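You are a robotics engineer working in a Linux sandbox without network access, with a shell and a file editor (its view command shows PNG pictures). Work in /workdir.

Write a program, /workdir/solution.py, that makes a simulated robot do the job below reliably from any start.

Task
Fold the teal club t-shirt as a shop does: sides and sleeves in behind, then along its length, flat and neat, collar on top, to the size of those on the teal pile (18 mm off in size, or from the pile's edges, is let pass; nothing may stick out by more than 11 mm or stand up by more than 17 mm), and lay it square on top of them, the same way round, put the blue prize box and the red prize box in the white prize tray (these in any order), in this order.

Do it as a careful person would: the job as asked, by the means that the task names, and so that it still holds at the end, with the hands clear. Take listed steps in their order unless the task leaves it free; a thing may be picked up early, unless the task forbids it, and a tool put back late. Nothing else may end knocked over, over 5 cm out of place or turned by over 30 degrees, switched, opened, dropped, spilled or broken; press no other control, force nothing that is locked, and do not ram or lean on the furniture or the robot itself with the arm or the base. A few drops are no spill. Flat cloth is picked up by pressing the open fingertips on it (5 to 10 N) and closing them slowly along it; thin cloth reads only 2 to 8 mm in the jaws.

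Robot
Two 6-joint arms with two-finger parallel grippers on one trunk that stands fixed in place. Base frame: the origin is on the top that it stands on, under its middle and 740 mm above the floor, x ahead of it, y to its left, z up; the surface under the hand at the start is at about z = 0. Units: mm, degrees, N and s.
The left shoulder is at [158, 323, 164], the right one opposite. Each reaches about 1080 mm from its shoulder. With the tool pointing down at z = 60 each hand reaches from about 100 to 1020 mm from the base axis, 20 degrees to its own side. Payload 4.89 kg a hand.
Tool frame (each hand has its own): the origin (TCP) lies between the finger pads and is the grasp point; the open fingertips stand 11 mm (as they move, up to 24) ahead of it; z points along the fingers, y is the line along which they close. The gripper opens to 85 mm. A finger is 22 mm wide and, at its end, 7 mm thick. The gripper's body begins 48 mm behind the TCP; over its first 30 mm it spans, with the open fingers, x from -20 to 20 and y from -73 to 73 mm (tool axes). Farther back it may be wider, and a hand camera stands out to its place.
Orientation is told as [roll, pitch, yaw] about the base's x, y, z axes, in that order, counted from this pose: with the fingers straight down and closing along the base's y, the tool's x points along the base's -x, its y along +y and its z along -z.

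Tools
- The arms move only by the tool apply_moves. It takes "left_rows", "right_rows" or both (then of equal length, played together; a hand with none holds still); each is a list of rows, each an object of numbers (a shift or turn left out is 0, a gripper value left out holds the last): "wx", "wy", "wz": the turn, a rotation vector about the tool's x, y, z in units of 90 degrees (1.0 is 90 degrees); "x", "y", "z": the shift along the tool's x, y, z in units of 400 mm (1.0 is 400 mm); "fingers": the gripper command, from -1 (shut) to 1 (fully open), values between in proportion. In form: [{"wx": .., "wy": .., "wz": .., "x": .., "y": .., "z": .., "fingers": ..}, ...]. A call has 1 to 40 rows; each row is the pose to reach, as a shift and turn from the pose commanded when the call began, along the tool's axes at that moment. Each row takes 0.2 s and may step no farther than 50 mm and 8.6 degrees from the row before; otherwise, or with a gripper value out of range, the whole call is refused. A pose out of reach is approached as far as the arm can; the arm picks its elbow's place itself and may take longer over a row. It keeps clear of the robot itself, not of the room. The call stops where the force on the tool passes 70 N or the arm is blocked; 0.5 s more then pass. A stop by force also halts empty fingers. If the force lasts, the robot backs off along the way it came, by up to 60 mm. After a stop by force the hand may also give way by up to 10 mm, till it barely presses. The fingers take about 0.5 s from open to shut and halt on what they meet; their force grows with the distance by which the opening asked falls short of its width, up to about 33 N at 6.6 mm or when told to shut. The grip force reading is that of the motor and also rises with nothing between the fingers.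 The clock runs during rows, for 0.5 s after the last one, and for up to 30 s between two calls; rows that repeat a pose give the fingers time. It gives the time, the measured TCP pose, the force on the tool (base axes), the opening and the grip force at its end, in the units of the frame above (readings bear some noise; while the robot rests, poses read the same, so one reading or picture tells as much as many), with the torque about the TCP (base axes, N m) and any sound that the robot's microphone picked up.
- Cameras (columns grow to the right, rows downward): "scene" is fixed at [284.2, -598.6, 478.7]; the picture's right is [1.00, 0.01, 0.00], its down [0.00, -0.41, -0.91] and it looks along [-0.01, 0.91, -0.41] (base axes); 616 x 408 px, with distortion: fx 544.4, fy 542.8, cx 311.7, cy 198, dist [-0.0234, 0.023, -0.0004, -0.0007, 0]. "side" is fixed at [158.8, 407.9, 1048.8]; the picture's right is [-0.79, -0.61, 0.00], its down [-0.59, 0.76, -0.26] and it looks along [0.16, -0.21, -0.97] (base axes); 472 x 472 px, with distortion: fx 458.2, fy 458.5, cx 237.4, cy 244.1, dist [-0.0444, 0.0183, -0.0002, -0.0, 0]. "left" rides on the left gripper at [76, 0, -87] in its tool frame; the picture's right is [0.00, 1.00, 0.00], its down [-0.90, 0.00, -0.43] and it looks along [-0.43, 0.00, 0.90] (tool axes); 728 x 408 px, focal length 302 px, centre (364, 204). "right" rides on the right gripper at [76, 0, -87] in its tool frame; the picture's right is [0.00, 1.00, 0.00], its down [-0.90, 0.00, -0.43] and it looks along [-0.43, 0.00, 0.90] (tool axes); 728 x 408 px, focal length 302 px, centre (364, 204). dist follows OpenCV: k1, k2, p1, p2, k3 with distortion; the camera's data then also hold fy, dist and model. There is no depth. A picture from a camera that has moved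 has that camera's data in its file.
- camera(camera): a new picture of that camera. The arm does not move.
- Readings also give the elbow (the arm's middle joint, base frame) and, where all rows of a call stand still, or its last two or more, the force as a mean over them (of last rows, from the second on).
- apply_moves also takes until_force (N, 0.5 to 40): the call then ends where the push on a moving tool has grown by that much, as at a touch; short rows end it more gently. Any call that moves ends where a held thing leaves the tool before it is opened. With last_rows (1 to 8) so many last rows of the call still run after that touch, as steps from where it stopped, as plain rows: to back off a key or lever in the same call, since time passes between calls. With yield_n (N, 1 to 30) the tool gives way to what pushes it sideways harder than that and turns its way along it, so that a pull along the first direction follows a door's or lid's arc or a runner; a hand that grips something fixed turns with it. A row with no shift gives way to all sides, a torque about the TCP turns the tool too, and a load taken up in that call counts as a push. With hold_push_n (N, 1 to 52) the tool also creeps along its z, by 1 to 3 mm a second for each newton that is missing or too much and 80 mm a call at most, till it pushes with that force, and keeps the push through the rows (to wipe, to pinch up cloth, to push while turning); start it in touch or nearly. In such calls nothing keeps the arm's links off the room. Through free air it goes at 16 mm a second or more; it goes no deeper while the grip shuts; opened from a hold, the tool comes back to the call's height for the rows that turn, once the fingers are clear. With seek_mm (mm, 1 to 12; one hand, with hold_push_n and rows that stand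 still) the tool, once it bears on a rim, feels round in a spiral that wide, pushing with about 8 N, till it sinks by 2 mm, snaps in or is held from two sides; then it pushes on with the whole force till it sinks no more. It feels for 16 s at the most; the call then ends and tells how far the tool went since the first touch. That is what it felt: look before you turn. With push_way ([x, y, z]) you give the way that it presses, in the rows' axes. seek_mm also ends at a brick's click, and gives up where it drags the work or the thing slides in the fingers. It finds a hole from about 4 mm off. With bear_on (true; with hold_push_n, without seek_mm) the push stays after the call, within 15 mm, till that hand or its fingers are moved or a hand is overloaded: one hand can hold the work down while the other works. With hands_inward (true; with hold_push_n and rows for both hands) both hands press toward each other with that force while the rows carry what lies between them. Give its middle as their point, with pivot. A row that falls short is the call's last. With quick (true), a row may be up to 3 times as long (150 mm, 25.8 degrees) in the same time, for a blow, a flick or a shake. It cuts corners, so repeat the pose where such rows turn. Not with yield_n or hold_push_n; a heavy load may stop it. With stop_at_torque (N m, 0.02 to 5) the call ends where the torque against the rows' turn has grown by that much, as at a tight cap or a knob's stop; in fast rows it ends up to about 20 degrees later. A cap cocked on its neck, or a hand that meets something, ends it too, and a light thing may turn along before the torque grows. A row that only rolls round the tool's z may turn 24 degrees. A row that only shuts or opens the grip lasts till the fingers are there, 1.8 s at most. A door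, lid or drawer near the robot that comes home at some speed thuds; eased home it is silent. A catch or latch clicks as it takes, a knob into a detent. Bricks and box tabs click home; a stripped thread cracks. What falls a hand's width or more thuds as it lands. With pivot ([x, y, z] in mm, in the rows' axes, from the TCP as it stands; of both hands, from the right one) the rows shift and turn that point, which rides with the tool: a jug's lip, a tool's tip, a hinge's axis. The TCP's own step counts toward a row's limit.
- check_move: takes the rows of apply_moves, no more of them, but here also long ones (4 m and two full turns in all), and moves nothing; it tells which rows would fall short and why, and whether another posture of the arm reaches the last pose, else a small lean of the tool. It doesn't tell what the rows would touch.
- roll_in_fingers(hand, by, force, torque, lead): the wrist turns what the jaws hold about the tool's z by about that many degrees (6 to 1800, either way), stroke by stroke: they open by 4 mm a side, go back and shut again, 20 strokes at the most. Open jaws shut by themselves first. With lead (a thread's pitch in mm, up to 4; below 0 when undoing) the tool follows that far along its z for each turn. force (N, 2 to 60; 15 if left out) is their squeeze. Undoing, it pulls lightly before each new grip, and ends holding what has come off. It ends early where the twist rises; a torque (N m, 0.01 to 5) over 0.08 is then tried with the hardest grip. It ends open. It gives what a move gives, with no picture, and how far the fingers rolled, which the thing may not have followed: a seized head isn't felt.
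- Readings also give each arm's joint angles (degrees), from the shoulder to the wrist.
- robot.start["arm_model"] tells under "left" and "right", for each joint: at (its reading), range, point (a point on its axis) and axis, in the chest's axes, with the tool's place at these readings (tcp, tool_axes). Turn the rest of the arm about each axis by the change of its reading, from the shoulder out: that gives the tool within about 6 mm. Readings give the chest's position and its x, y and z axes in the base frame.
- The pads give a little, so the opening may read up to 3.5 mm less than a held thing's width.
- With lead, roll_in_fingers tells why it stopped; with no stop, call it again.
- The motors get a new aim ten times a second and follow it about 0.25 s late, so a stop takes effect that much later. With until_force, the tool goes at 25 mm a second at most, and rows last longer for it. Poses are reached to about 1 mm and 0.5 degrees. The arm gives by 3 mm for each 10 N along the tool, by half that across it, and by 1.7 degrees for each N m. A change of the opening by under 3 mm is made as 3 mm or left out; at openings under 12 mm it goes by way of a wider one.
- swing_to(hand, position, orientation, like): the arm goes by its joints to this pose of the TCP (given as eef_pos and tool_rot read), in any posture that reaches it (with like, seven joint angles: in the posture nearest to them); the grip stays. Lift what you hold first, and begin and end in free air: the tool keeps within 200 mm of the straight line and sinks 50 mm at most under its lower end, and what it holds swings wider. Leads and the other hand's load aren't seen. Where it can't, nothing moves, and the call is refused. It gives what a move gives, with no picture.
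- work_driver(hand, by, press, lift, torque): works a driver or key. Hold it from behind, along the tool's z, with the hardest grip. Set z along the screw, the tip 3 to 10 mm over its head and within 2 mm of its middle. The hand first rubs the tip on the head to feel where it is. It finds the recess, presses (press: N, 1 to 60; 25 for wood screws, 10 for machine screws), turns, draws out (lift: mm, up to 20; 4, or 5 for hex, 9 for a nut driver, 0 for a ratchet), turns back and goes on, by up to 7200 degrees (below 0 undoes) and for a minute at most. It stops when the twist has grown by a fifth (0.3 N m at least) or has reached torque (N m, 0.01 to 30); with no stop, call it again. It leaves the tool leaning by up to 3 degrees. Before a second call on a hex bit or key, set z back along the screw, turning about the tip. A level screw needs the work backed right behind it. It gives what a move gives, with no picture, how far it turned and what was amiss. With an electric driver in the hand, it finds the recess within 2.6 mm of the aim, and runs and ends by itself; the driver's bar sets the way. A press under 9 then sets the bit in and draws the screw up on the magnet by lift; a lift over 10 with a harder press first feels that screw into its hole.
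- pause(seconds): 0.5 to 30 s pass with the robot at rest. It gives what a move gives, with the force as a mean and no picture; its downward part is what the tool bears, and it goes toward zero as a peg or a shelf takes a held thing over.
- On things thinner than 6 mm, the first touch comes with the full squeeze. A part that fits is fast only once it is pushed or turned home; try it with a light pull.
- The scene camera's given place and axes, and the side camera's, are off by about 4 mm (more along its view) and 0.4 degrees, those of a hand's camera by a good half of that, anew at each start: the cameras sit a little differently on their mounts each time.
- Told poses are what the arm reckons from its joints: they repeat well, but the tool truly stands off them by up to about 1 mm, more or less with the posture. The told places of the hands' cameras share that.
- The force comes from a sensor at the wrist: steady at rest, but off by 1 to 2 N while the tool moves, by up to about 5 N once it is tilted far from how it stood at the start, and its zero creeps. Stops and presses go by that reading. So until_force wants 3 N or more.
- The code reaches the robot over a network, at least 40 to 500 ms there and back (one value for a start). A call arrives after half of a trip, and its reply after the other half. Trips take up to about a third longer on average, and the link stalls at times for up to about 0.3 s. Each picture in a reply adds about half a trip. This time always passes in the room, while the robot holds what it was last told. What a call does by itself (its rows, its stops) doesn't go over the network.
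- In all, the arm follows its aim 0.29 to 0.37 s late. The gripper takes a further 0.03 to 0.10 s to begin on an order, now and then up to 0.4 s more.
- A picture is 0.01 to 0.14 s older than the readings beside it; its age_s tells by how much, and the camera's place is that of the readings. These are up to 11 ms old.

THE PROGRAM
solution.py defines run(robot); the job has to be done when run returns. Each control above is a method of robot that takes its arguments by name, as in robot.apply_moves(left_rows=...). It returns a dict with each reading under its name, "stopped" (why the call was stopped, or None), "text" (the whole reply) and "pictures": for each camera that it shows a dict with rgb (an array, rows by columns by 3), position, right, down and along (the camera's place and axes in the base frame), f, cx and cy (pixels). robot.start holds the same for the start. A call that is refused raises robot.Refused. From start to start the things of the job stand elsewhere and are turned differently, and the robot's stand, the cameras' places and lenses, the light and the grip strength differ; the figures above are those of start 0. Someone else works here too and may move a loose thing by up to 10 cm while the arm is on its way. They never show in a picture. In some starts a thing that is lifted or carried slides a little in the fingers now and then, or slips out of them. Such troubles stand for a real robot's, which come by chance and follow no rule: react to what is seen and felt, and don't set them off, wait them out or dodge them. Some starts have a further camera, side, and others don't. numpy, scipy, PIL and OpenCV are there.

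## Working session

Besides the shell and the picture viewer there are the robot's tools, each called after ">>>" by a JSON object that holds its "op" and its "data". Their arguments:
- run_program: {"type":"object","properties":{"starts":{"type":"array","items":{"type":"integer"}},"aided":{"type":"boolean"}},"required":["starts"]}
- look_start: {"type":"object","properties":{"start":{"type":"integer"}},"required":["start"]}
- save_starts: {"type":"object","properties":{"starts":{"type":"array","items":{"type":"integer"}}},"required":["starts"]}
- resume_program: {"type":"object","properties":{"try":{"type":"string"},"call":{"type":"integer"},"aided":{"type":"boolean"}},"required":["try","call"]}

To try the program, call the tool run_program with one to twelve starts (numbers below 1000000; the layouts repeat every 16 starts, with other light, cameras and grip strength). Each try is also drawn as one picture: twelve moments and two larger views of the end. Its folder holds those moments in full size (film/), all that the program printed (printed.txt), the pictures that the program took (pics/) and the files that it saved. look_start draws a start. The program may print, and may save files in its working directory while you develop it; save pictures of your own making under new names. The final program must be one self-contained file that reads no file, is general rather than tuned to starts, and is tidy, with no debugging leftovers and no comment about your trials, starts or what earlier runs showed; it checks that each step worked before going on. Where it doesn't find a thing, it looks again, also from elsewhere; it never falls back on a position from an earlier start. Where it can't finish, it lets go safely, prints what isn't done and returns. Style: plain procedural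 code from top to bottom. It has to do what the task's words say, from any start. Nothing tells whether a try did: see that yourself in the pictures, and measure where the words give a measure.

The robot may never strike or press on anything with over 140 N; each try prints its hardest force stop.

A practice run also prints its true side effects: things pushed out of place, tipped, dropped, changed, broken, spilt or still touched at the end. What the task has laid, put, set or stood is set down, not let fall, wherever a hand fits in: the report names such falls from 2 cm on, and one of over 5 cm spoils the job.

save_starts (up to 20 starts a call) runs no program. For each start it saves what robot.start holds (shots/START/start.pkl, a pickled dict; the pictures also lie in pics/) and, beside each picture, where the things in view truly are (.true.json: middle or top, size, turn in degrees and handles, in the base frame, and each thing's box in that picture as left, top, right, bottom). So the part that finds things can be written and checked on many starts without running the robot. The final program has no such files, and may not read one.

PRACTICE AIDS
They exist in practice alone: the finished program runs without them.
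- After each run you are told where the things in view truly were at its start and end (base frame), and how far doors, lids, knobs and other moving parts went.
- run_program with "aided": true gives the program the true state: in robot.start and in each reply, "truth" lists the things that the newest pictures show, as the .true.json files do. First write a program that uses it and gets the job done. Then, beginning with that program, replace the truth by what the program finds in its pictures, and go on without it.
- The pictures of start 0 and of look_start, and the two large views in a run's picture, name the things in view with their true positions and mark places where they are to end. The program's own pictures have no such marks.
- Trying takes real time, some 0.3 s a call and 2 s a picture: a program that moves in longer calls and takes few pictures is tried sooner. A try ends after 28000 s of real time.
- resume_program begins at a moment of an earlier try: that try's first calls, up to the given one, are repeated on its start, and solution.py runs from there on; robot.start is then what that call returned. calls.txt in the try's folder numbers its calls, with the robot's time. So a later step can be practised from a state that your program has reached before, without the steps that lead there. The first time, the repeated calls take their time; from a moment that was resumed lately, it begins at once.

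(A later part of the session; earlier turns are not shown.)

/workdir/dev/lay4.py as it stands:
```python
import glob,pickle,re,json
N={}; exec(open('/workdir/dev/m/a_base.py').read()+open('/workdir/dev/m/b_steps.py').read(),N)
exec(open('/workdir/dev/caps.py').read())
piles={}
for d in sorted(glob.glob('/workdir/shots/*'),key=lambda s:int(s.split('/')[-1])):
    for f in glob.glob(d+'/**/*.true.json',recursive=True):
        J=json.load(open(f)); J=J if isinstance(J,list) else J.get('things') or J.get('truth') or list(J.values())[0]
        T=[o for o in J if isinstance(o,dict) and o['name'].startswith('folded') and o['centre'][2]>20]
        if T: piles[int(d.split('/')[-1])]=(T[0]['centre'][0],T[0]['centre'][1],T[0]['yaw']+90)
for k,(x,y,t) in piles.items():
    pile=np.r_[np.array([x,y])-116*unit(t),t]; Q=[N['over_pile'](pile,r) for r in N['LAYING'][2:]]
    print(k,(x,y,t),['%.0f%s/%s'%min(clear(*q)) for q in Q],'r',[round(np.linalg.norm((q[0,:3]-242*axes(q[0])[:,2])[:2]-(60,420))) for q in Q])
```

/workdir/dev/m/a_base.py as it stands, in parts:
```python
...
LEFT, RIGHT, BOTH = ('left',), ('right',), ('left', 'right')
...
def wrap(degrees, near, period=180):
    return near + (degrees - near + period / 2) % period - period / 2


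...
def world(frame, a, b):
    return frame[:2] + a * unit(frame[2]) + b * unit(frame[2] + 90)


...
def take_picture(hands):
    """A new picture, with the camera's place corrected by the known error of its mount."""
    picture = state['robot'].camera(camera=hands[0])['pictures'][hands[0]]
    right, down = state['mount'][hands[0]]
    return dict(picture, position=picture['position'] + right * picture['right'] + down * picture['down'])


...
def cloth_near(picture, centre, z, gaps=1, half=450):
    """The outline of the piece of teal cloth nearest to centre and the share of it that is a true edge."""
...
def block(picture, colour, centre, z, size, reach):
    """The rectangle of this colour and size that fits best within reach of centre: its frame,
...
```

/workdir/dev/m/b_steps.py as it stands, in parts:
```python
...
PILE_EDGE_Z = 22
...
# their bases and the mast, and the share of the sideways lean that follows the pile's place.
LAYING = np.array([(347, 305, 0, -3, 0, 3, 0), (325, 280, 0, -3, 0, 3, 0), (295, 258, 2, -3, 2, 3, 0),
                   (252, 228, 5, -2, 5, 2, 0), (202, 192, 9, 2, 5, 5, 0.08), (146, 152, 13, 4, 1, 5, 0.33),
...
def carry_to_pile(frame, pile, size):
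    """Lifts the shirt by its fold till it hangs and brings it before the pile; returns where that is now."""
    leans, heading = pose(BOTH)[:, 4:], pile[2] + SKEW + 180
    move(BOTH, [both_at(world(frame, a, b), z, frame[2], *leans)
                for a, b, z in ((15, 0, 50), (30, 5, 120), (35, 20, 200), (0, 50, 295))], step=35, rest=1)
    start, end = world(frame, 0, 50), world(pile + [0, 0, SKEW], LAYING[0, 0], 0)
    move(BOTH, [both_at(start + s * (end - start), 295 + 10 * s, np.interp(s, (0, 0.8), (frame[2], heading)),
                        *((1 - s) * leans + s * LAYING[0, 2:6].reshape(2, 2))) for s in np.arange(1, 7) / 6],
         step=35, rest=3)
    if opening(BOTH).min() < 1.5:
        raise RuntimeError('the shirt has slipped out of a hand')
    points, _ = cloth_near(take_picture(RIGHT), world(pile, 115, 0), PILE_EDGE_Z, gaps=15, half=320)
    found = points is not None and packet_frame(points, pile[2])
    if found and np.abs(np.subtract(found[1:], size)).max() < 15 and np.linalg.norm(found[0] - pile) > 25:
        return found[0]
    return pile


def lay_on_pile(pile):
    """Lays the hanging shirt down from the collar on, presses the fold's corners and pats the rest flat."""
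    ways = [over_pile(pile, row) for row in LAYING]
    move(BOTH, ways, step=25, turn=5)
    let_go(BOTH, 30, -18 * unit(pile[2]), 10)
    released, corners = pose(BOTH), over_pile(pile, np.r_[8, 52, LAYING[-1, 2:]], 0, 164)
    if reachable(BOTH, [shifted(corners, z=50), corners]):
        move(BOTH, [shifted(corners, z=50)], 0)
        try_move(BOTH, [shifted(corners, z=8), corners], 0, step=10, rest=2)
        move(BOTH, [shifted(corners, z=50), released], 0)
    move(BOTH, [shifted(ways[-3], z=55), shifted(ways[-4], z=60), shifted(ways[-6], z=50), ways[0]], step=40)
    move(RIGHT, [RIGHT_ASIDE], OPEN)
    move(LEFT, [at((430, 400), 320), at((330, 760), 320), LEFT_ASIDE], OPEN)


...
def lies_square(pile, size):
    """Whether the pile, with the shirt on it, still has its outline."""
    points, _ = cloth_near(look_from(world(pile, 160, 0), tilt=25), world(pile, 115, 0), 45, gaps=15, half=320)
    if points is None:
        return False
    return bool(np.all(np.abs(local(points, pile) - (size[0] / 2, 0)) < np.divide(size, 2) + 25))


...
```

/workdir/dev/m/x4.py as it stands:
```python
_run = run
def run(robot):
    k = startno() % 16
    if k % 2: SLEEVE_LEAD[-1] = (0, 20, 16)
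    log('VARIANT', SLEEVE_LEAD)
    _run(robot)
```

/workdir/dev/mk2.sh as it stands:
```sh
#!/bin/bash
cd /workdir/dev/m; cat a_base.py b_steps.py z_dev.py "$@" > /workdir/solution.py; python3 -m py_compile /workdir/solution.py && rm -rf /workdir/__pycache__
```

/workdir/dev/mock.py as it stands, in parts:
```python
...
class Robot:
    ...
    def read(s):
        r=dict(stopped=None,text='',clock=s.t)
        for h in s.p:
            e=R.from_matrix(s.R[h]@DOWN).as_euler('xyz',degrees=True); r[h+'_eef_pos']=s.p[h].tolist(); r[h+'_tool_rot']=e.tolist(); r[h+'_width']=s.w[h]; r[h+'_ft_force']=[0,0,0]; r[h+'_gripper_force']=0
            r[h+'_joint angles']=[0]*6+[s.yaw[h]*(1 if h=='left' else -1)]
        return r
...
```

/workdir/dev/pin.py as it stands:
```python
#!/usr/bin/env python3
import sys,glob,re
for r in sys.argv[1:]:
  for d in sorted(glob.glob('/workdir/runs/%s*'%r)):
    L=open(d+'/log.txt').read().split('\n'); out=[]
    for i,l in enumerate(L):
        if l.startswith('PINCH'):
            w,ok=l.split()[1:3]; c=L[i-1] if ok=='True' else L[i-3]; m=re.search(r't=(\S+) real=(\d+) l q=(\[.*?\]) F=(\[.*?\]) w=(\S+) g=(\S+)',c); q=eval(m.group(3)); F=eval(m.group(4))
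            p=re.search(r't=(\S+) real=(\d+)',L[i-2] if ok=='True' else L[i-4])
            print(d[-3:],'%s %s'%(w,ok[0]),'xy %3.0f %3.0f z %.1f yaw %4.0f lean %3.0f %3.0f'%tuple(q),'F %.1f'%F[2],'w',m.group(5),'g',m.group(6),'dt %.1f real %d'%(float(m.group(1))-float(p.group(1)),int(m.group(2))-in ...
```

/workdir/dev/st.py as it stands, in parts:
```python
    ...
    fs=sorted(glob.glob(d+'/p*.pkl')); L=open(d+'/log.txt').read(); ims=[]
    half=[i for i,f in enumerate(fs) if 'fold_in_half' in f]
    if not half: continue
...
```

View /workdir/v/t.png

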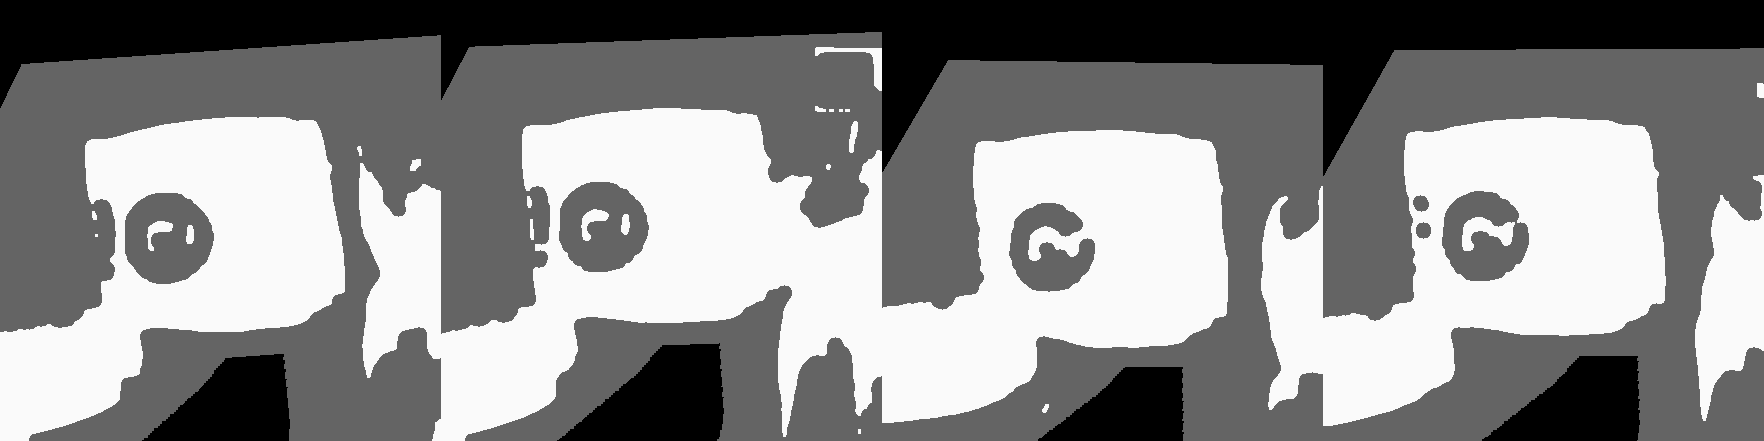

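```bash
cd /workdir; python3 - <<'E'
import glob,pickle,re,time
N={}; exec(open('/workdir/dev/m/a_base.py').read()+open('/workdir/dev/m/b_steps.py').read(),N)
import numpy as np
for d in sorted(glob.glob('runs/022*')):
    fs=sorted(glob.glob(d+'/p*_lay_on_pile.pkl'))
    if len(fs)<2: continue
    p0=N['packet_frame'](N['cloth_near'](pickle.load(open(d+'/p04_look_from.pkl','rb'))['pic'],np.array([130.,190]),22,15,320)[0],0)
    c=N['world'](p0[0],p0[1]/2,0); t=time.time()
    f,fit,seen=N['block'](pickle.load(open(fs[1],'rb'))['pic'],'teal',c,22,p0[1:],110)
    print(d[-3:],(f[:2]-c).round(),round(N['wrap'](f[2]-p0[0][2],0),1),round(fit,2),round(seen,2),round(time.time()-t,1))
E
```

```text
144 [2. 6.] -1.3 0.6 1.0 0.5
145 [5. 5.] -0.4 0.58 1.0 0.5
146 [-10.   5.] -1.1 0.56 1.0 0.5
147 [1. 4.] -4.2 0.58 1.0 0.5
148 [-3.  5.] -3.9 0.57 1.0 0.5
149 [-4.  5.] -2.4 0.63 1.0 0.5
150 [-10.   7.] -0.6 0.57 1.0 0.6
151 [-2.  3.] -2.9 0.63 1.0 0.5
153 [-1.  5.] -4.2 0.57 1.0 0.6
154 [1. 6.] -3.9 0.58 1.0 0.6
155 [-4.  5.] -3.2 0.62 1.0 0.6
```

```bash
cd /workdir/dev/m; python3 - <<'E'
s=open('b_steps.py').read()
old=s[s.index("    points, _ = cloth_near(take_picture(RIGHT), world(pile, 115, 0), PILE_EDGE_Z"):s.index("def lay_on_pile")]
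new='''    centre = world(pile, size[0] / 2, 0)
    seen, fit, _ = block(take_picture(RIGHT), 'teal', centre, PILE_EDGE_Z, size, 110)
    if fit < 0.45 or np.linalg.norm(seen[:2] - centre) < 25:
        return pile
    seen[2] = wrap(seen[2], pile[2], 90)
    return np.r_[world(seen, -size[0] / 2, 0), seen[2]]


'''
s=s.replace(old,new)
old=s[s.index("LAYING = np.array"):s.index("PATS =")]
new='''LAYING = np.array([(347, 305, 0, -3, 0, 3, 0), (325, 280, 0, -2, 0, 4, 0), (295, 258, 2, -1, 2, 5, 0),
                   (252, 228, 5, 1, 5, 5, 0), (202, 192, 9, 5, 5, 8, 0.08), (146, 152, 13, 6, 1, 7, 0.33),
                   (91, 112, 23, 12, -10, 4, 0.76), (51, 80, 21, 10, -20, 0, 0.82), (29, 58, 27, 4, -29, -4, 0.73)])
'''
s=s.replace(old,new).replace("np.divide(size, 2) + 25","np.divide(size, 2) + 28")
open('b_steps.py','w').write(s)
E
cd /workdir; python3 dev/lay4.py; bash dev/mk2.sh x4.py; python3 dev/mock.py 0 70 | grep -v ^PIC | tail -14
```

```text
0 (84.0, 201.0, -3.0) ['47w3/w3', '41w3/w3', '39w3/w3', '38w3/w3', '41grip/grip', '37cam/sh', '37cam/sh'] r [241, 206, 190, 192, 256, 266, 271]
2 (80.0, 193.0, -2.0) ['47w3/w3', '41w3/w3', '39w3/w3', '39w3/w3', '43grip/grip', '36cam/sh', '41cam/sh'] r [240, 207, 192, 192, 249, 259, 268]
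10 (82.0, 217.0, 5.0) ['47w3/w3', '41w3/w3', '41w3/w3', '39kn/sh', '36cam/sh', '34cam/sh', '43cam/sh'] r [208, 173, 160, 173, 249, 264, 274]
11 (85.0, 198.0, 4.0) ['47w3/w3', '41w3/w3', '40w3/w3', '42w3/w3', '38cam/sh', '35cam/sh', '46cam/sh'] r [224, 191, 178, 181, 243, 257, 268]
SCOOP [7.2 7.2]
CARRY [-32.34555196 206.96869112  -2.98126884] [7.2 7.2]
TOP released None
BASE4 97 {'left': [0.07648482466519374, -0.45788608638015765], 'right': [0.0, 0.0]} [190.13468468683823, 625.2496267466935, -0.04966911875306084] [448.6342053732732, 624.7101886150425] [[-32.345551961
END None
ENDp None
SQUARE True
FAIL Traceback (most recent call last):
  File "<string>", line 782, in run
  File "<string>", line 743, in put_boxes_in_tray
RuntimeError: the boxes could not be put in the tray

Stopped: the boxes could not be put in the tray
Not done: put the boxes in the tray
```

>>> {"op": "run_program", "data": {"starts": [164,165,166,167,168,169,170,171,172,173,174,175], "aided": true}}

```text
start 164: the program ran to its end; ended at 440 s after 214 calls; force stops 0; side effects: none; picture: runs/032_start164/film.png
truly, at the start (base frame, mm): teal club t-shirt middle [451.0, 640.0, 2.0], its own corners (two of the hem, then the upper outer ends) [[192.0, 456.0, 2.0], [190.0, 821.0, 2.0], [576.0, 915.0, 3.0], [579.0, 366.0, 3.0]], the middle of its top edge [675.0, 641.0, 2.0], 100% lying open; blue prize box middle [348.0, 14.0, 20.0], turned 117.0 degrees; prize tray top [314.0, 237.0, 4.0], turned -90.0 degrees; red prize box middle [423.0, 51.0, 20.0], turned 117.0 degrees; prize board middle [385.0, 32.0, 4.0], turned 117.0 degrees; white prize tray middle [314.0, 237.0, 18.0], turned -90.0 degrees
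truly, at the end (base frame, mm): teal club t-shirt middle [86.0, 221.0, 53.0], its own corners (two of the hem, then the upper outer ends) [[203.0, 271.0, 45.0], [186.0, 171.0, 46.0], [123.0, 267.0, 59.0], [116.0, 168.0, 54.0]], the middle of its top edge [212.0, 236.0, 37.0], 27% lying open; blue prize box middle [315.0, 276.0, 16.0], turned -178.0 degrees; prize tray top [314.0, 237.0, 4.0], turned -90.0 degrees; red prize box middle [316.0, 202.0, 16.0], turned 90.0 degrees; prize board middle [385.0, 32.0, 4.0], turned 117.0 degrees; white prize tray middle [314.0, 237.0, 18.0], turned -90.0 degrees; folded club t-shirt middle [89.0, 214.0, 31.0], turned -89.0 degrees; folded club t-shirt middle [98.0, 218.0, 10.0], turned -91.0 degrees
Done.

start 165: the program ran to its end; ended at 329 s after 166 calls; force stops 0; side effects: none; picture: runs/032_start165/film.png
truly, at the start (base frame, mm): teal club t-shirt middle [412.0, 650.0, 2.0], its own corners (two of the hem, then the upper outer ends) [[144.0, 479.0, 2.0], [161.0, 843.0, 3.0], [551.0, 918.0, 3.0], [526.0, 370.0, 3.0]], the middle of its top edge [636.0, 639.0, 2.0], 100% lying open; blue prize box middle [369.0, 58.0, 20.0], turned 28.0 degrees; prize tray top [309.0, 217.0, 4.0], turned -89.0 degrees; red prize box middle [409.0, -16.0, 20.0], turned 28.0 degrees; prize board middle [389.0, 21.0, 4.0], turned 28.0 degrees; white prize tray middle [309.0, 217.0, 18.0], turned -89.0 degrees
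truly, at the end (base frame, mm): teal club t-shirt middle [89.0, 200.0, 52.0], its own corners (two of the hem, then the upper outer ends) [[206.0, 254.0, 50.0], [200.0, 124.0, 47.0], [131.0, 249.0, 62.0], [136.0, 153.0, 49.0]], the middle of its top edge [214.0, 213.0, 41.0], 28% lying open; blue prize box middle [309.0, 259.0, 16.0], turned 2.0 degrees; prize tray top [309.0, 217.0, 4.0], turned -89.0 degrees; red prize box middle [311.0, 178.0, 16.0], turned 2.0 degrees; white prize tray middle [309.0, 217.0, 18.0], turned -89.0 degrees; folded club t-shirt middle [86.0, 196.0, 31.0], turned -90.0 degrees; prize board middle [389.0, 21.0, 4.0], turned 28.0 degrees; folded club t-shirt middle [95.0, 200.0, 10.0], turned -92.0 degrees
Done.

start 166: the program ran to its end; ended at 366 s after 164 calls; force stops 0; side effects: club tee is still touched; picture: runs/032_start166/film.png
truly, at the start (base frame, mm): teal club t-shirt middle [460.0, 657.0, 2.0], its own corners (two of the hem, then the upper outer ends) [[204.0, 470.0, 2.0], [197.0, 834.0, 3.0], [582.0, 934.0, 3.0], [592.0, 385.0, 3.0]], the middle of its top edge [684.0, 661.0, 2.0], 100% lying open; blue prize box middle [418.0, 44.0, 20.0], turned -91.0 degrees; prize tray top [310.0, 220.0, 4.0], turned -90.0 degrees; red prize box middle [334.0, 45.0, 20.0], turned -91.0 degrees; prize board middle [376.0, 44.0, 4.0], turned -91.0 degrees; white prize tray middle [310.0, 220.0, 18.0], turned -90.0 degrees
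truly, at the end (base frame, mm): teal club t-shirt middle [92.0, 207.0, 50.0], its own corners (two of the hem, then the upper outer ends) [[177.0, 336.0, 6.0], [196.0, 148.0, 47.0], [153.0, 236.0, 52.0], [130.0, 158.0, 52.0]], the middle of its top edge [216.0, 212.0, 26.0], 31% lying open; blue prize box middle [308.0, 262.0, 16.0], turned 1.0 degrees; prize tray top [310.0, 220.0, 4.0], turned -90.0 degrees; red prize box middle [309.0, 183.0, 16.0], turned -90.0 degrees; white prize tray middle [310.0, 220.0, 18.0], turned -90.0 degrees; prize board middle [376.0, 44.0, 4.0], turned -91.0 degrees; folded club t-shirt middle [85.0, 202.0, 31.0], turned -90.0 degrees; folded club t-shirt middle [94.0, 205.0, 10.0], turned -93.0 degrees
Not done: lay it square on the pile

start 167: the program ran to its end; ended at 536 s after 219 calls; force stops 0; side effects: none; picture: runs/032_start167/film.png
truly, at the start (base frame, mm): teal club t-shirt middle [403.0, 659.0, 2.0], its own corners (two of the hem, then the upper outer ends) [[139.0, 483.0, 2.0], [148.0, 847.0, 3.0], [537.0, 930.0, 3.0], [523.0, 381.0, 3.0]], the middle of its top edge [627.0, 653.0, 2.0], 100% lying open; blue prize box middle [344.0, 56.0, 20.0], turned -62.0 degrees; prize tray top [260.0, 220.0, 4.0], turned -90.0 degrees; red prize box middle [270.0, 16.0, 20.0], turned -62.0 degrees; prize board middle [307.0, 36.0, 4.0], turned -62.0 degrees; white prize tray middle [260.0, 220.0, 18.0], turned -90.0 degrees
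truly, at the end (base frame, mm): teal club t-shirt middle [19.0, 175.0, 52.0], its own corners (two of the hem, then the upper outer ends) [[164.0, 272.0, 41.0], [148.0, 109.0, 57.0], [39.0, 219.0, 57.0], [40.0, 118.0, 54.0]], the middle of its top edge [131.0, 184.0, 49.0], 28% lying open; blue prize box middle [261.0, 264.0, 16.0], turned 0.0 degrees; prize tray top [260.0, 220.0, 4.0], turned -90.0 degrees; red prize box middle [260.0, 185.0, 16.0], turned -91.0 degrees; prize board middle [307.0, 36.0, 4.0], turned -62.0 degrees; white prize tray middle [260.0, 220.0, 18.0], turned -90.0 degrees; folded club t-shirt middle [32.0, 177.0, 31.0], turned -87.0 degrees; folded club t-shirt middle [42.0, 183.0, 10.0], turned -90.0 degrees
Done.

start 168: the program ran to its end; ended at 465 s after 186 calls; force stops 0; side effects: club tee is still touched; picture: runs/032_start168/film.png
truly, at the start (base frame, mm): teal club t-shirt middle [439.0, 643.0, 2.0], its own corners (two of the hem, then the upper outer ends) [[175.0, 466.0, 2.0], [184.0, 831.0, 3.0], [572.0, 914.0, 3.0], [560.0, 366.0, 3.0]], the middle of its top edge [663.0, 638.0, 2.0], 100% lying open; blue prize box middle [357.0, 60.0, 20.0], turned -90.0 degrees; prize tray top [310.0, 220.0, 4.0], turned -90.0 degrees; red prize box middle [273.0, 60.0, 20.0], turned -90.0 degrees; prize board middle [315.0, 60.0, 4.0], turned -90.0 degrees; white prize tray middle [310.0, 220.0, 18.0], turned -90.0 degrees; folded club t-shirt middle [82.0, 216.0, 31.0], turned -89.0 degrees; folded club t-shirt middle [91.0, 220.0, 10.0], turned -92.0 degrees
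truly, at the end (base frame, mm): teal club t-shirt middle [82.0, 229.0, 52.0], its own corners (two of the hem, then the upper outer ends) [[177.0, 318.0, 44.0], [173.0, 171.0, 48.0], [117.0, 262.0, 59.0], [132.0, 181.0, 58.0]], the middle of its top edge [214.0, 232.0, 21.0], 29% lying open; blue prize box middle [311.0, 258.0, 16.0], turned 1.0 degrees; prize tray top [310.0, 220.0, 4.0], turned -90.0 degrees; red prize box middle [311.0, 185.0, 16.0], turned -90.0 degrees; prize board middle [315.0, 60.0, 4.0], turned -90.0 degrees; white prize tray middle [310.0, 220.0, 18.0], turned -90.0 degrees; folded club t-shirt middle [82.0, 216.0, 31.0], turned -89.0 degrees; folded club t-shirt middle [91.0, 220.0, 10.0], turned -92.0 degrees
Done.

start 169: the program ran to its end; ended at 376 s after 186 calls; force stops 0; side effects: none; picture: runs/032_start169/film.png
truly, at the start (base frame, mm): teal club t-shirt middle [449.0, 625.0, 2.0], its own corners (two of the hem, then the upper outer ends) [[189.0, 443.0, 2.0], [189.0, 807.0, 3.0], [576.0, 900.0, 3.0], [576.0, 350.0, 3.0]], the middle of its top edge [673.0, 625.0, 2.0], 100% lying open; blue prize box middle [357.0, 60.0, 20.0], turned -90.0 degrees; prize tray top [316.0, 228.0, 4.0], turned -93.0 degrees; red prize box middle [273.0, 60.0, 20.0], turned -90.0 degrees; prize board middle [315.0, 60.0, 4.0], turned -90.0 degrees; white prize tray middle [316.0, 228.0, 18.0], turned -93.0 degrees
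truly, at the end (base frame, mm): teal club t-shirt middle [84.0, 219.0, 51.0], its own corners (two of the hem, then the upper outer ends) [[189.0, 312.0, 47.0], [198.0, 174.0, 49.0], [132.0, 257.0, 52.0], [123.0, 172.0, 51.0]], the middle of its top edge [207.0, 234.0, 39.0], 28% lying open; blue prize box middle [319.0, 270.0, 16.0], turned -3.0 degrees; prize tray top [316.0, 228.0, 4.0], turned -93.0 degrees; red prize box middle [316.0, 191.0, 16.0], turned -92.0 degrees; prize board middle [315.0, 60.0, 4.0], turned -90.0 degrees; white prize tray middle [316.0, 228.0, 18.0], turned -93.0 degrees; folded club t-shirt middle [81.0, 209.0, 31.0], turned -88.0 degrees; folded club t-shirt middle [90.0, 214.0, 10.0], turned -91.0 degrees
Done.

start 170: the program ran to its end; ended at 438 s after 185 calls; force stops 0; side effects: club tee is still touched; picture: runs/032_start170/film.png
truly, at the start (base frame, mm): teal club t-shirt middle [459.0, 654.0, 2.0], its own corners (two of the hem, then the upper outer ends) [[196.0, 476.0, 2.0], [203.0, 841.0, 3.0], [591.0, 926.0, 3.0], [581.0, 377.0, 3.0]], the middle of its top edge [683.0, 650.0, 2.0], 100% lying open; blue prize box middle [354.0, 38.0, 20.0], turned 52.0 degrees; prize tray top [305.0, 227.0, 4.0], turned -90.0 degrees; red prize box middle [420.0, -14.0, 20.0], turned 52.0 degrees; white prize tray middle [305.0, 227.0, 18.0], turned -90.0 degrees
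truly, at the end (base frame, mm): teal club t-shirt middle [72.0, 221.0, 53.0], its own corners (two of the hem, then the upper outer ends) [[173.0, 319.0, 46.0], [175.0, 194.0, 52.0], [108.0, 267.0, 53.0], [121.0, 183.0, 55.0]], the middle of its top edge [206.0, 222.0, 40.0], 30% lying open; blue prize box middle [304.0, 267.0, 16.0], turned -179.0 degrees; prize tray top [305.0, 227.0, 4.0], turned -90.0 degrees; red prize box middle [304.0, 187.0, 16.0], turned -179.0 degrees; white prize tray middle [305.0, 227.0, 18.0], turned -90.0 degrees; prize board middle [387.0, 12.0, 4.0], turned 52.0 degrees; folded club t-shirt middle [82.0, 217.0, 31.0], turned -85.0 degrees; folded club t-shirt middle [94.0, 226.0, 10.0], turned -87.0 degrees
Done.

start 171: the program ran to its end; ended at 367 s after 177 calls; force stops 0; side effects: none; picture: runs/032_start171/film.png
truly, at the start (base frame, mm): teal club t-shirt middle [447.0, 657.0, 2.0], its own corners (two of the hem, then the upper outer ends) [[180.0, 485.0, 2.0], [195.0, 850.0, 3.0], [585.0, 926.0, 3.0], [562.0, 377.0, 3.0]], the middle of its top edge [671.0, 647.0, 2.0], 100% lying open; blue prize box middle [371.0, -27.0, 20.0], turned 170.0 degrees; prize tray top [310.0, 220.0, 4.0], turned -90.0 degrees; red prize box middle [386.0, 56.0, 20.0], turned 170.0 degrees; prize board middle [378.0, 15.0, 4.0], turned 170.0 degrees; white prize tray middle [310.0, 220.0, 18.0], turned -90.0 degrees; folded club t-shirt middle [85.0, 198.0, 31.0], turned -86.0 degrees
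truly, at the end (base frame, mm): teal club t-shirt middle [85.0, 202.0, 52.0], its own corners (two of the hem, then the upper outer ends) [[196.0, 285.0, 46.0], [196.0, 147.0, 51.0], [123.0, 250.0, 53.0], [130.0, 154.0, 51.0]], the middle of its top edge [210.0, 209.0, 34.0], 29% lying open; blue prize box middle [309.0, 262.0, 16.0], turned 179.0 degrees; prize tray top [310.0, 220.0, 4.0], turned -90.0 degrees; red prize box middle [309.0, 183.0, 16.0], turned -179.0 degrees; white prize tray middle [310.0, 220.0, 18.0], turned -90.0 degrees; folded club t-shirt middle [85.0, 198.0, 31.0], turned -86.0 degrees; prize board middle [378.0, 15.0, 4.0], turned 170.0 degrees; folded club t-shirt middle [96.0, 206.0, 10.0], turned -88.0 degrees
Done.

start 172: the program ran to its end; ended at 498 s after 211 calls; force stops 0; side effects: none; picture: runs/032_start172/film.png
truly, at the start (base frame, mm): teal club t-shirt middle [430.0, 664.0, 2.0], its own corners (two of the hem, then the upper outer ends) [[169.0, 483.0, 2.0], [172.0, 848.0, 3.0], [559.0, 937.0, 3.0], [555.0, 389.0, 3.0]], the middle of its top edge [654.0, 662.0, 2.0], 100% lying open; blue prize box middle [348.0, 63.0, 20.0], turned -17.0 degrees; prize tray top [310.0, 224.0, 4.0], turned -87.0 degrees; red prize box middle [323.0, -17.0, 20.0], turned -17.0 degrees; prize board middle [336.0, 23.0, 4.0], turned -17.0 degrees; white prize tray middle [310.0, 224.0, 18.0], turned -87.0 degrees
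truly, at the end (base frame, mm): teal club t-shirt middle [78.0, 225.0, 53.0], its own corners (two of the hem, then the upper outer ends) [[165.0, 341.0, 37.0], [188.0, 172.0, 49.0], [118.0, 264.0, 54.0], [122.0, 172.0, 52.0]], the middle of its top edge [204.0, 241.0, 37.0], 28% lying open; blue prize box middle [310.0, 267.0, 16.0], turned 3.0 degrees; prize tray top [310.0, 224.0, 4.0], turned -87.0 degrees; red prize box middle [313.0, 187.0, 16.0], turned 3.0 degrees; prize board middle [336.0, 23.0, 4.0], turned -17.0 degrees; white prize tray middle [310.0, 224.0, 18.0], turned -87.0 degrees; folded club t-shirt middle [82.0, 218.0, 31.0], turned -88.0 degrees; folded club t-shirt middle [91.0, 224.0, 10.0], turned -90.0 degrees
Done.

start 173: the program ran to its end; ended at 346 s after 173 calls; force stops 0; side effects: none; picture: runs/032_start173/film.png
truly, at the start (base frame, mm): teal club t-shirt middle [449.0, 625.0, 2.0], its own corners (two of the hem, then the upper outer ends) [[189.0, 443.0, 2.0], [189.0, 807.0, 3.0], [576.0, 900.0, 3.0], [576.0, 350.0, 3.0]], the middle of its top edge [673.0, 625.0, 2.0], 100% lying open; blue prize box middle [406.0, 3.0, 20.0], turned -120.0 degrees; prize tray top [310.0, 220.0, 4.0], turned -90.0 degrees; red prize box middle [333.0, 45.0, 20.0], turned -120.0 degrees; prize board middle [370.0, 24.0, 4.0], turned -120.0 degrees; white prize tray middle [310.0, 220.0, 18.0], turned -90.0 degrees
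truly, at the end (base frame, mm): teal club t-shirt middle [87.0, 213.0, 51.0], its own corners (two of the hem, then the upper outer ends) [[193.0, 304.0, 47.0], [181.0, 135.0, 48.0], [135.0, 255.0, 52.0], [135.0, 163.0, 55.0]], the middle of its top edge [215.0, 217.0, 31.0], 30% lying open; blue prize box middle [309.0, 260.0, 16.0], turned 1.0 degrees; prize tray top [310.0, 220.0, 4.0], turned -90.0 degrees; red prize box middle [312.0, 183.0, 16.0], turned -89.0 degrees; white prize tray middle [310.0, 220.0, 18.0], turned -90.0 degrees; prize board middle [370.0, 24.0, 4.0], turned -120.0 degrees; folded club t-shirt middle [86.0, 206.0, 31.0], turned -92.0 degrees; folded club t-shirt middle [95.0, 208.0, 10.0], turned -94.0 degrees
Done.

start 174: the program ran to its end; ended at 410 s after 191 calls; force stops 0; side effects: none; picture: runs/032_start174/film.png
truly, at the start (base frame, mm): teal club t-shirt middle [426.0, 652.0, 2.0], its own corners (two of the hem, then the upper outer ends) [[161.0, 478.0, 2.0], [172.0, 842.0, 3.0], [561.0, 922.0, 3.0], [544.0, 373.0, 3.0]], the middle of its top edge [650.0, 645.0, 2.0], 100% lying open; blue prize box middle [415.0, 7.0, 20.0], turned -126.0 degrees; prize tray top [311.0, 218.0, 4.0], turned -91.0 degrees; red prize box middle [347.0, 57.0, 20.0], turned -126.0 degrees; prize board middle [381.0, 32.0, 4.0], turned -126.0 degrees; white prize tray middle [311.0, 218.0, 18.0], turned -91.0 degrees
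truly, at the end (base frame, mm): teal club t-shirt middle [87.0, 212.0, 52.0], its own corners (two of the hem, then the upper outer ends) [[195.0, 282.0, 49.0], [198.0, 155.0, 48.0], [131.0, 250.0, 55.0], [121.0, 159.0, 51.0]], the middle of its top edge [211.0, 217.0, 35.0], 29% lying open; blue prize box middle [312.0, 260.0, 16.0], turned -1.0 degrees; prize tray top [311.0, 218.0, 4.0], turned -91.0 degrees; red prize box middle [312.0, 181.0, 16.0], turned -90.0 degrees; white prize tray middle [311.0, 218.0, 18.0], turned -91.0 degrees; prize board middle [381.0, 32.0, 4.0], turned -126.0 degrees; folded club t-shirt middle [86.0, 206.0, 31.0], turned -92.0 degrees; folded club t-shirt middle [95.0, 207.0, 10.0], turned -94.0 degrees
Done.

start 175: the program ran to its end; ended at 429 s after 214 calls; force stops 0; side effects: none; picture: runs/032_start175/film.png
truly, at the start (base frame, mm): teal club t-shirt middle [449.0, 625.0, 2.0], its own corners (two of the hem, then the upper outer ends) [[189.0, 443.0, 2.0], [189.0, 807.0, 3.0], [576.0, 900.0, 3.0], [576.0, 350.0, 3.0]], the middle of its top edge [673.0, 625.0, 2.0], 100% lying open; blue prize box middle [401.0, -3.0, 20.0], turned -132.0 degrees; prize tray top [315.0, 226.0, 4.0], turned -87.0 degrees; red prize box middle [338.0, 53.0, 20.0], turned -132.0 degrees; prize board middle [369.0, 25.0, 4.0], turned -132.0 degrees; white prize tray middle [315.0, 226.0, 18.0], turned -87.0 degrees
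truly, at the end (base frame, mm): teal club t-shirt middle [79.0, 208.0, 52.0], its own corners (two of the hem, then the upper outer ends) [[196.0, 273.0, 41.0], [192.0, 136.0, 50.0], [107.0, 252.0, 56.0], [115.0, 141.0, 54.0]], the middle of its top edge [202.0, 217.0, 38.0], 27% lying open; blue prize box middle [314.0, 266.0, 16.0], turned 3.0 degrees; prize tray top [315.0, 226.0, 4.0], turned -87.0 degrees; red prize box middle [319.0, 184.0, 16.0], turned 4.0 degrees; prize board middle [369.0, 25.0, 4.0], turned -132.0 degrees; white prize tray middle [315.0, 226.0, 18.0], turned -87.0 degrees; folded club t-shirt middle [79.0, 199.0, 31.0], turned -90.0 degrees; folded club t-shirt middle [88.0, 202.0, 10.0], turned -93.0 degrees
Done.
```

```bash
cd /workdir; END=endp N="e1p" C=3 python3 dev/endv.py 032; cp v/t.png v/end32.png; for d in runs/032*; do echo -n "${d##*_} "; grep -E "^(TOP|END)" $d/log.txt | grep -oE "(released \([0-9.]+|'top_z': [0-9.]+)" | tr '\n' ' '; grep STRIP $d/log.txt | cut -c7-; done
```

```text
032_start164 top 72.0 centre [-3.  7.] 53.0 corners [(-107, 92, 55), (-110, -96, 52), (117, -92, 44), (115, 112, 56)] own [(115, 55, 45), (96, -45, 46), (35, 52, 59), (26, -46, 54), (123, 20, 37)]
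032_start165 top 73.0 centre [3. 4.] 52.0 corners [(-107, 93, 53), (-105, -94, 56), (115, -91, 51), (113, 108, 49)] own [(120, 58, 50), (114, -72, 47), (45, 53, 62), (50, -43, 49), (128, 17, 41)]
032_start166 top 77.0 centre [7. 5.] 50.0 corners [(-101, 96, 52), (-99, -96, 45), (125, -107, 35), (120, 110, 47)] own [(92, 132, 6), (111, -54, 47), (68, 34, 52), (45, -44, 52), (130, 10, 26)]
032_start167 top 72.0 centre [-13.  -1.] 52.0 corners [(-109, 94, 44), (-120, -93, 59), (106, -96, 55), (129, 108, 42)] own [(137, 88, 41), (112, -74, 57), (9, 42, 57), (5, -59, 54), (99, 2, 49)]
032_start168 top 76.0 centre [ 0. 13.] 52.0 corners [(-111, 101, 56), (-107, -93, 55), (129, -81, 31), (124, 117, 31)] own [(96, 100, 44), (90, -47, 48), (36, 45, 59), (49, -35, 58), (132, 14, 21)]
032_start169 top 75.0 centre [ 3. 10.] 51.0 corners [(-116, 89, 54), (-93, -97, 67), (111, -90, 52), (104, 123, 52)] own [(112, 99, 47), (116, -39, 49), (53, 46, 52), (41, -38, 51), (127, 21, 39)]
032_start170 top 77.0 centre [-10.   5.] 53.0 corners [(-107, 102, 61), (-122, -94, 52), (100, -100, 52), (114, 106, 57)] own [(100, 94, 46), (91, -31, 52), (30, 48, 52), (36, -37, 55), (123, -6, 40)]
032_start171 top 72.0 centre [0. 4.] 52.0 corners [(-107, 103, 56), (-107, -94, 46), (111, -98, 43), (119, 106, 52)] own [(117, 79, 46), (107, -59, 51), (42, 49, 53), (42, -47, 51), (125, 2, 34)]
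032_start172 top 81.0 centre [-4.  7.] 53.0 corners [(-110, 92, 44), (-104, -96, 53), (116, -93, 48), (108, 113, 42)] own [(87, 120, 37), (104, -50, 49), (38, 45, 54), (38, -47, 52), (123, 19, 37)]
032_start173 top 71.0 centre [1. 7.] 51.0 corners [(-118, 90, 50), (-111, -94, 50), (119, -97, 38), (114, 117, 50)] own [(104, 102, 47), (97, -68, 48), (47, 51, 52), (50, -41, 55), (129, 15, 31)]
032_start174 top 73.0 centre [1. 6.] 52.0 corners [(-111, 97, 59), (-107, -95, 53), (122, -99, 52), (112, 115, 54)] own [(106, 80, 49), (114, -47, 48), (43, 46, 55), (37, -46, 51), (125, 15, 35)]
032_start175 top 74.0 centre [0. 9.] 52.0 corners [(-111, 98, 54), (-103, -97, 58), (114, -93, 47), (112, 109, 56)] own [(117, 74, 41), (113, -63, 50), (28, 53, 56), (36, -58, 54), (123, 18, 38)]
start164 released (75.0 'top_z': 74.0 'top_z': 72.0 15:97/-90 60:101/-91 120:105/-93 180:108/-92 240:110/-88 300:110/-92 360:107/-101 420:104/-104 450:102/-105 a -1..486
start165 released (78.0 'top_z': 77.0 'top_z': 73.0 15:98/-98 60:98/-98 120:100/-99 180:101/-98 240:101/-92 300:101/-98 360:94/-107 420:97/-116 450:96/-105 a -1..480
start166 released (85.0 'top_z': 78.0 'top_z': 77.0 15:95/-112 60:100/-111 120:105/-108 180:108/-104 240:109/-101 300:109/-99 360:106/-100 420:107/-99 450:107/-98 a -1..485
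start167 released (86.0 'top_z': 80.0 'top_z': 72.0 15:96/-91 60:99/-90 120:101/-85 180:103/-88 240:104/-90 300:106/-93 360:103/-102 420:100/-109 450:98/-108 a -2..481
start168 released (57.0 released (81.0 'top_z': 79.0 'top_z': 76.0 15:100/-90 60:106/-91 120:108/-94 180:109/-95 240:109/-94 300:107/-89 360:104/-98 420:97/-103 450:92/-103 a 1..489
start169 released (80.0 'top_z': 78.0 'top_z': 75.0 15:96/-98 60:98/-100 120:99/-104 180:101/-105 240:101/-103 300:103/-99 360:101/-101 420:106/-103 450:106/-105 a -1..489
start170 released (87.0 'top_z': 78.0 'top_z': 77.0 15:92/-101 60:96/-99 120:101/-97 180:102/-97 240:103/-99 300:103/-102 360:100/-107 420:95/-111 450:92/-111 a 2..481
start171 released (78.0 'top_z': 73.0 'top_z': 72.0 15:95/-96 60:97/-99 120:99/-101 180:100/-100 240:101/-100 300:102/-98 360:101/-103 420:98/-107 450:95/-109 a 0..486
start172 released (61.0 released (87.0 'top_z': 81.0 'top_z': 81.0 15:99/-97 60:103/-98 120:106/-98 180:108/-96 240:110/-96 300:111/-95 360:111/-97 420:106/-96 450:103/-99 a 2..481
start173 released (78.0 'top_z': 75.0 'top_z': 71.0 15:96/-103 60:99/-103 120:98/-102 180:100/-100 240:101/-97 300:101/-97 360:102/-103 420:97/-108 450:97/-110 a -0..480
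start174 released (76.0 'top_z': 73.0 'top_z': 73.0 15:97/-97 60:100/-99 120:102/-103 180:105/-104 240:106/-102 300:107/-100 360:107/-98 420:106/-99 450:106/-99 a -0..488
start175 released (78.0 'top_z': 78.0 'top_z': 74.0 15:110/-87 60:109/-89 120:111/-89 180:110/-91 240:110/-94 300:109/-95 360:109/-96 420:105/-98 450:105/-99 a 2..481
```

View /workdir/v/end32.png

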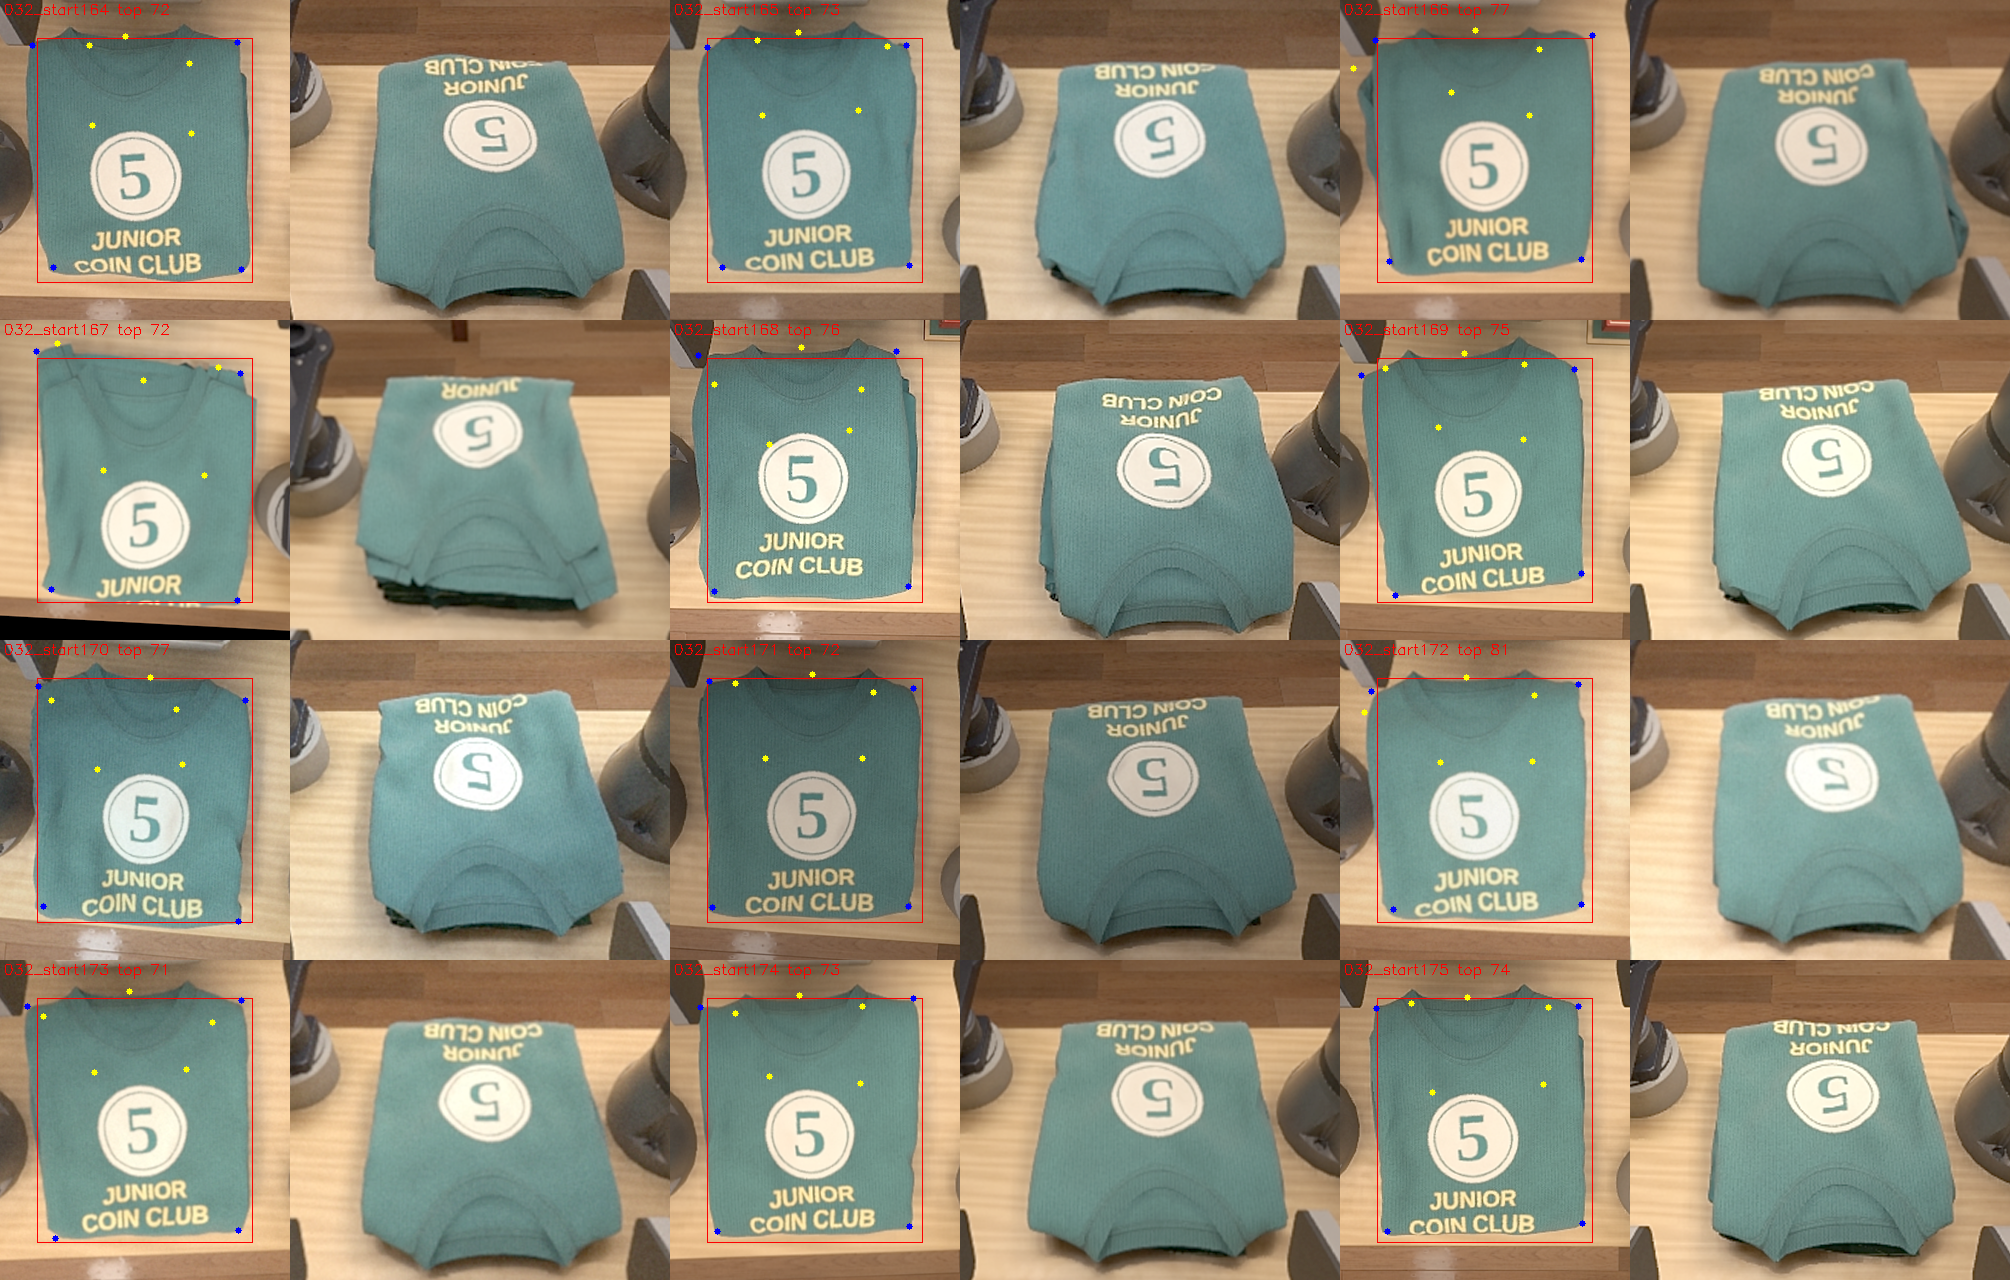

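```bash
cd /workdir; for d in runs/032*; do echo -n "${d##*_} "; grep -E "^(PACKET|SCOOP|CARRY)" $d/log.txt | sed -E 's/([0-9]\.[0-9])[0-9]+/\1/g; s/ +/ /g' | tr '\n' ' '; echo; done; python3 dev/pin.py 032 | awk '{printf "%s%s", ($1!=p?"\n"$1": ":""), $2"/"$3"/"$18"("$20") "; p=$1}'; sed -i "s/half=\[i for i,f in enumerate(fs) if 'fold_in_half' in f\]/half='BASE1' in L/" dev/st.py; python3 dev/st.py 032 0.62
```

```text
start164 PACKET [447.6 641.4 3.5] 225.7 202.6 PACKET [516.4 292.9 109.5] 236.1 202.4 SCOOP [8.3 8.8] CARRY [-23.2 210.5 0.8] [7.5 7.5] 
start165 PACKET [405.4 656.3 -5.6] 229.4 201.3 PACKET [545.0 293.9 115.2] 236.8 201.4 SCOOP [7.6 8.8] CARRY [-2.9e+01 1.9e+02 8.5e-02] [6.7 7.6] 
start166 PACKET [452.0 664.2 1.2] 230.5 204.7 PACKET [563.6 303.8 125.0] 243.4 208.4 SCOOP [7.6 8. ] CARRY [-2.6e+01 2.0e+02 -1.3e-01] [6.7 6.7] 
start167 PACKET [405.1 664.5 -2.3 ] 208.1 203.1 PACKET [584.8 312.3 129.9] 215.1 200.8 SCOOP [6.8 8.1] CARRY [-82.0 170.6 2.3] [6.8 7.1] 
start168 PACKET [428.7 651.4 -1.9] 242.1 200.9 PACKET [586.2 314.0 129.5] 250.7 202.9 PACKET [586.2 312.5 129.1] 252.0 202.9 SCOOP [6. 7.2] CARRY [-33.0 214.6 0.4] [4.5 7.2] 
start169 PACKET [448.6 630.8 1.2] 226.0 205.3 PACKET [557.3 296.3 120.3] 239.3 206.5 SCOOP [8.3 6.8] CARRY [-33.5 205.8 1.5] [6.8 6.5] 
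start170 PACKET [442.1 657.5 -0.9] 234.6 203.3 PACKET [572.6 310.4 126.5] 238.7 202.8 SCOOP [6.9 8.5] CARRY [-35.6 206.8 4.9] [6. 7.6] 
start171 PACKET [445.4 663.4 -4.7] 228.0 200.3 PACKET [525.9 297.0 110.7 ] 238.6 200.9 SCOOP [6.7 8.1] CARRY [-29.5 189.5 4.2] [6.1 6.7] 
start172 PACKET [426.2 671.4 2.0] 232.3 201.6 PACKET [566.7 300.7 124.2] 242.3 205.2 PACKET [567.6 295.5 122.0] 240.0 205.8 SCOOP [6.5 7.2] CARRY [-30.8 214.3 1.7] [6.5 7.2] 
start173 PACKET [435.1 634.3 -2.3 ] 232.5 200.2 PACKET [531.1 295.5 113.3] 240.4 202.0 SCOOP [7.3 8.4] CARRY [-27.1 207.2 -1.6 ] [6.4 7.3] 
start174 PACKET [426.5 655.4 1.1] 230.5 202.4 PACKET [590.8 316.6 132.3] 241.6 201.6 SCOOP [6.9 8.7] CARRY [-26.7 208.7 -2.0] [6.3 7.2] 
start175 PACKET [450.3 647.3 -3.7] 225.0 200.0 PACKET [564.7 297.1 121.6] 237.2 202.4 SCOOP [7.6 8. ] CARRY [-31.9 199.9 -0.8] [6.8 7.2] 

164: 24/T/g(dt) 24/T/g(dt) 24/F/g(dt) 22/F/g(dt) 26/F/g(dt) 24/F/g(dt) 26/T/g(dt) 24/T/g(dt) 
165: 24/T/g(dt) 24/T/g(dt) 24/T/g(dt) 24/T/g(dt) 
166: 24/T/g(dt) 24/T/g(dt) 24/T/g(dt) 24/T/g(dt) 
167: 24/T/g(dt) 24/T/g(dt) 24/F/g(dt) 22/F/g(dt) 26/F/g(dt) 24/F/g(dt) 26/T/g(dt) 24/T/g(dt) 
168: 24/T/g(dt) 24/T/g(dt) 24/F/g(dt) 22/T/g(dt) 24/T/g(dt) 
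169: 24/T/g(dt) 24/F/g(dt) 22/F/g(dt) 26/T/g(dt) 24/T/g(dt) 24/T/g(dt) 
170: 24/T/g(dt) 24/T/g(dt) 24/F/g(dt) 22/F/g(dt) 26/T/g(dt) 24/T/g(dt) 
171: 24/T/g(dt) 24/F/g(dt) 22/T/g(dt) 24/T/g(dt) 24/F/g(dt) 22/T/g(dt) 
172: 24/F/g(dt) 22/T/g(dt) 24/T/g(dt) 24/F/g(dt) 22/F/g(dt) 26/T/g(dt) 24/F/g(dt) 22/T/g(dt) 
173: 24/F/g(dt) 22/T/g(dt) 24/T/g(dt) 24/T/g(dt) 24/T/g(dt) 
174: 24/T/g(dt) 24/T/g(dt) 24/F/g(dt) 22/F/g(dt) 26/T/g(dt) 24/T/g(dt) 
175: 24/F/g(dt) 22/F/g(dt) 26/T/g(dt) 24/T/g(dt) 24/F/g(dt) 22/F/g(dt) 26/F/g(dt) 24/T/g(dt) 24/T/g(dt) 
```

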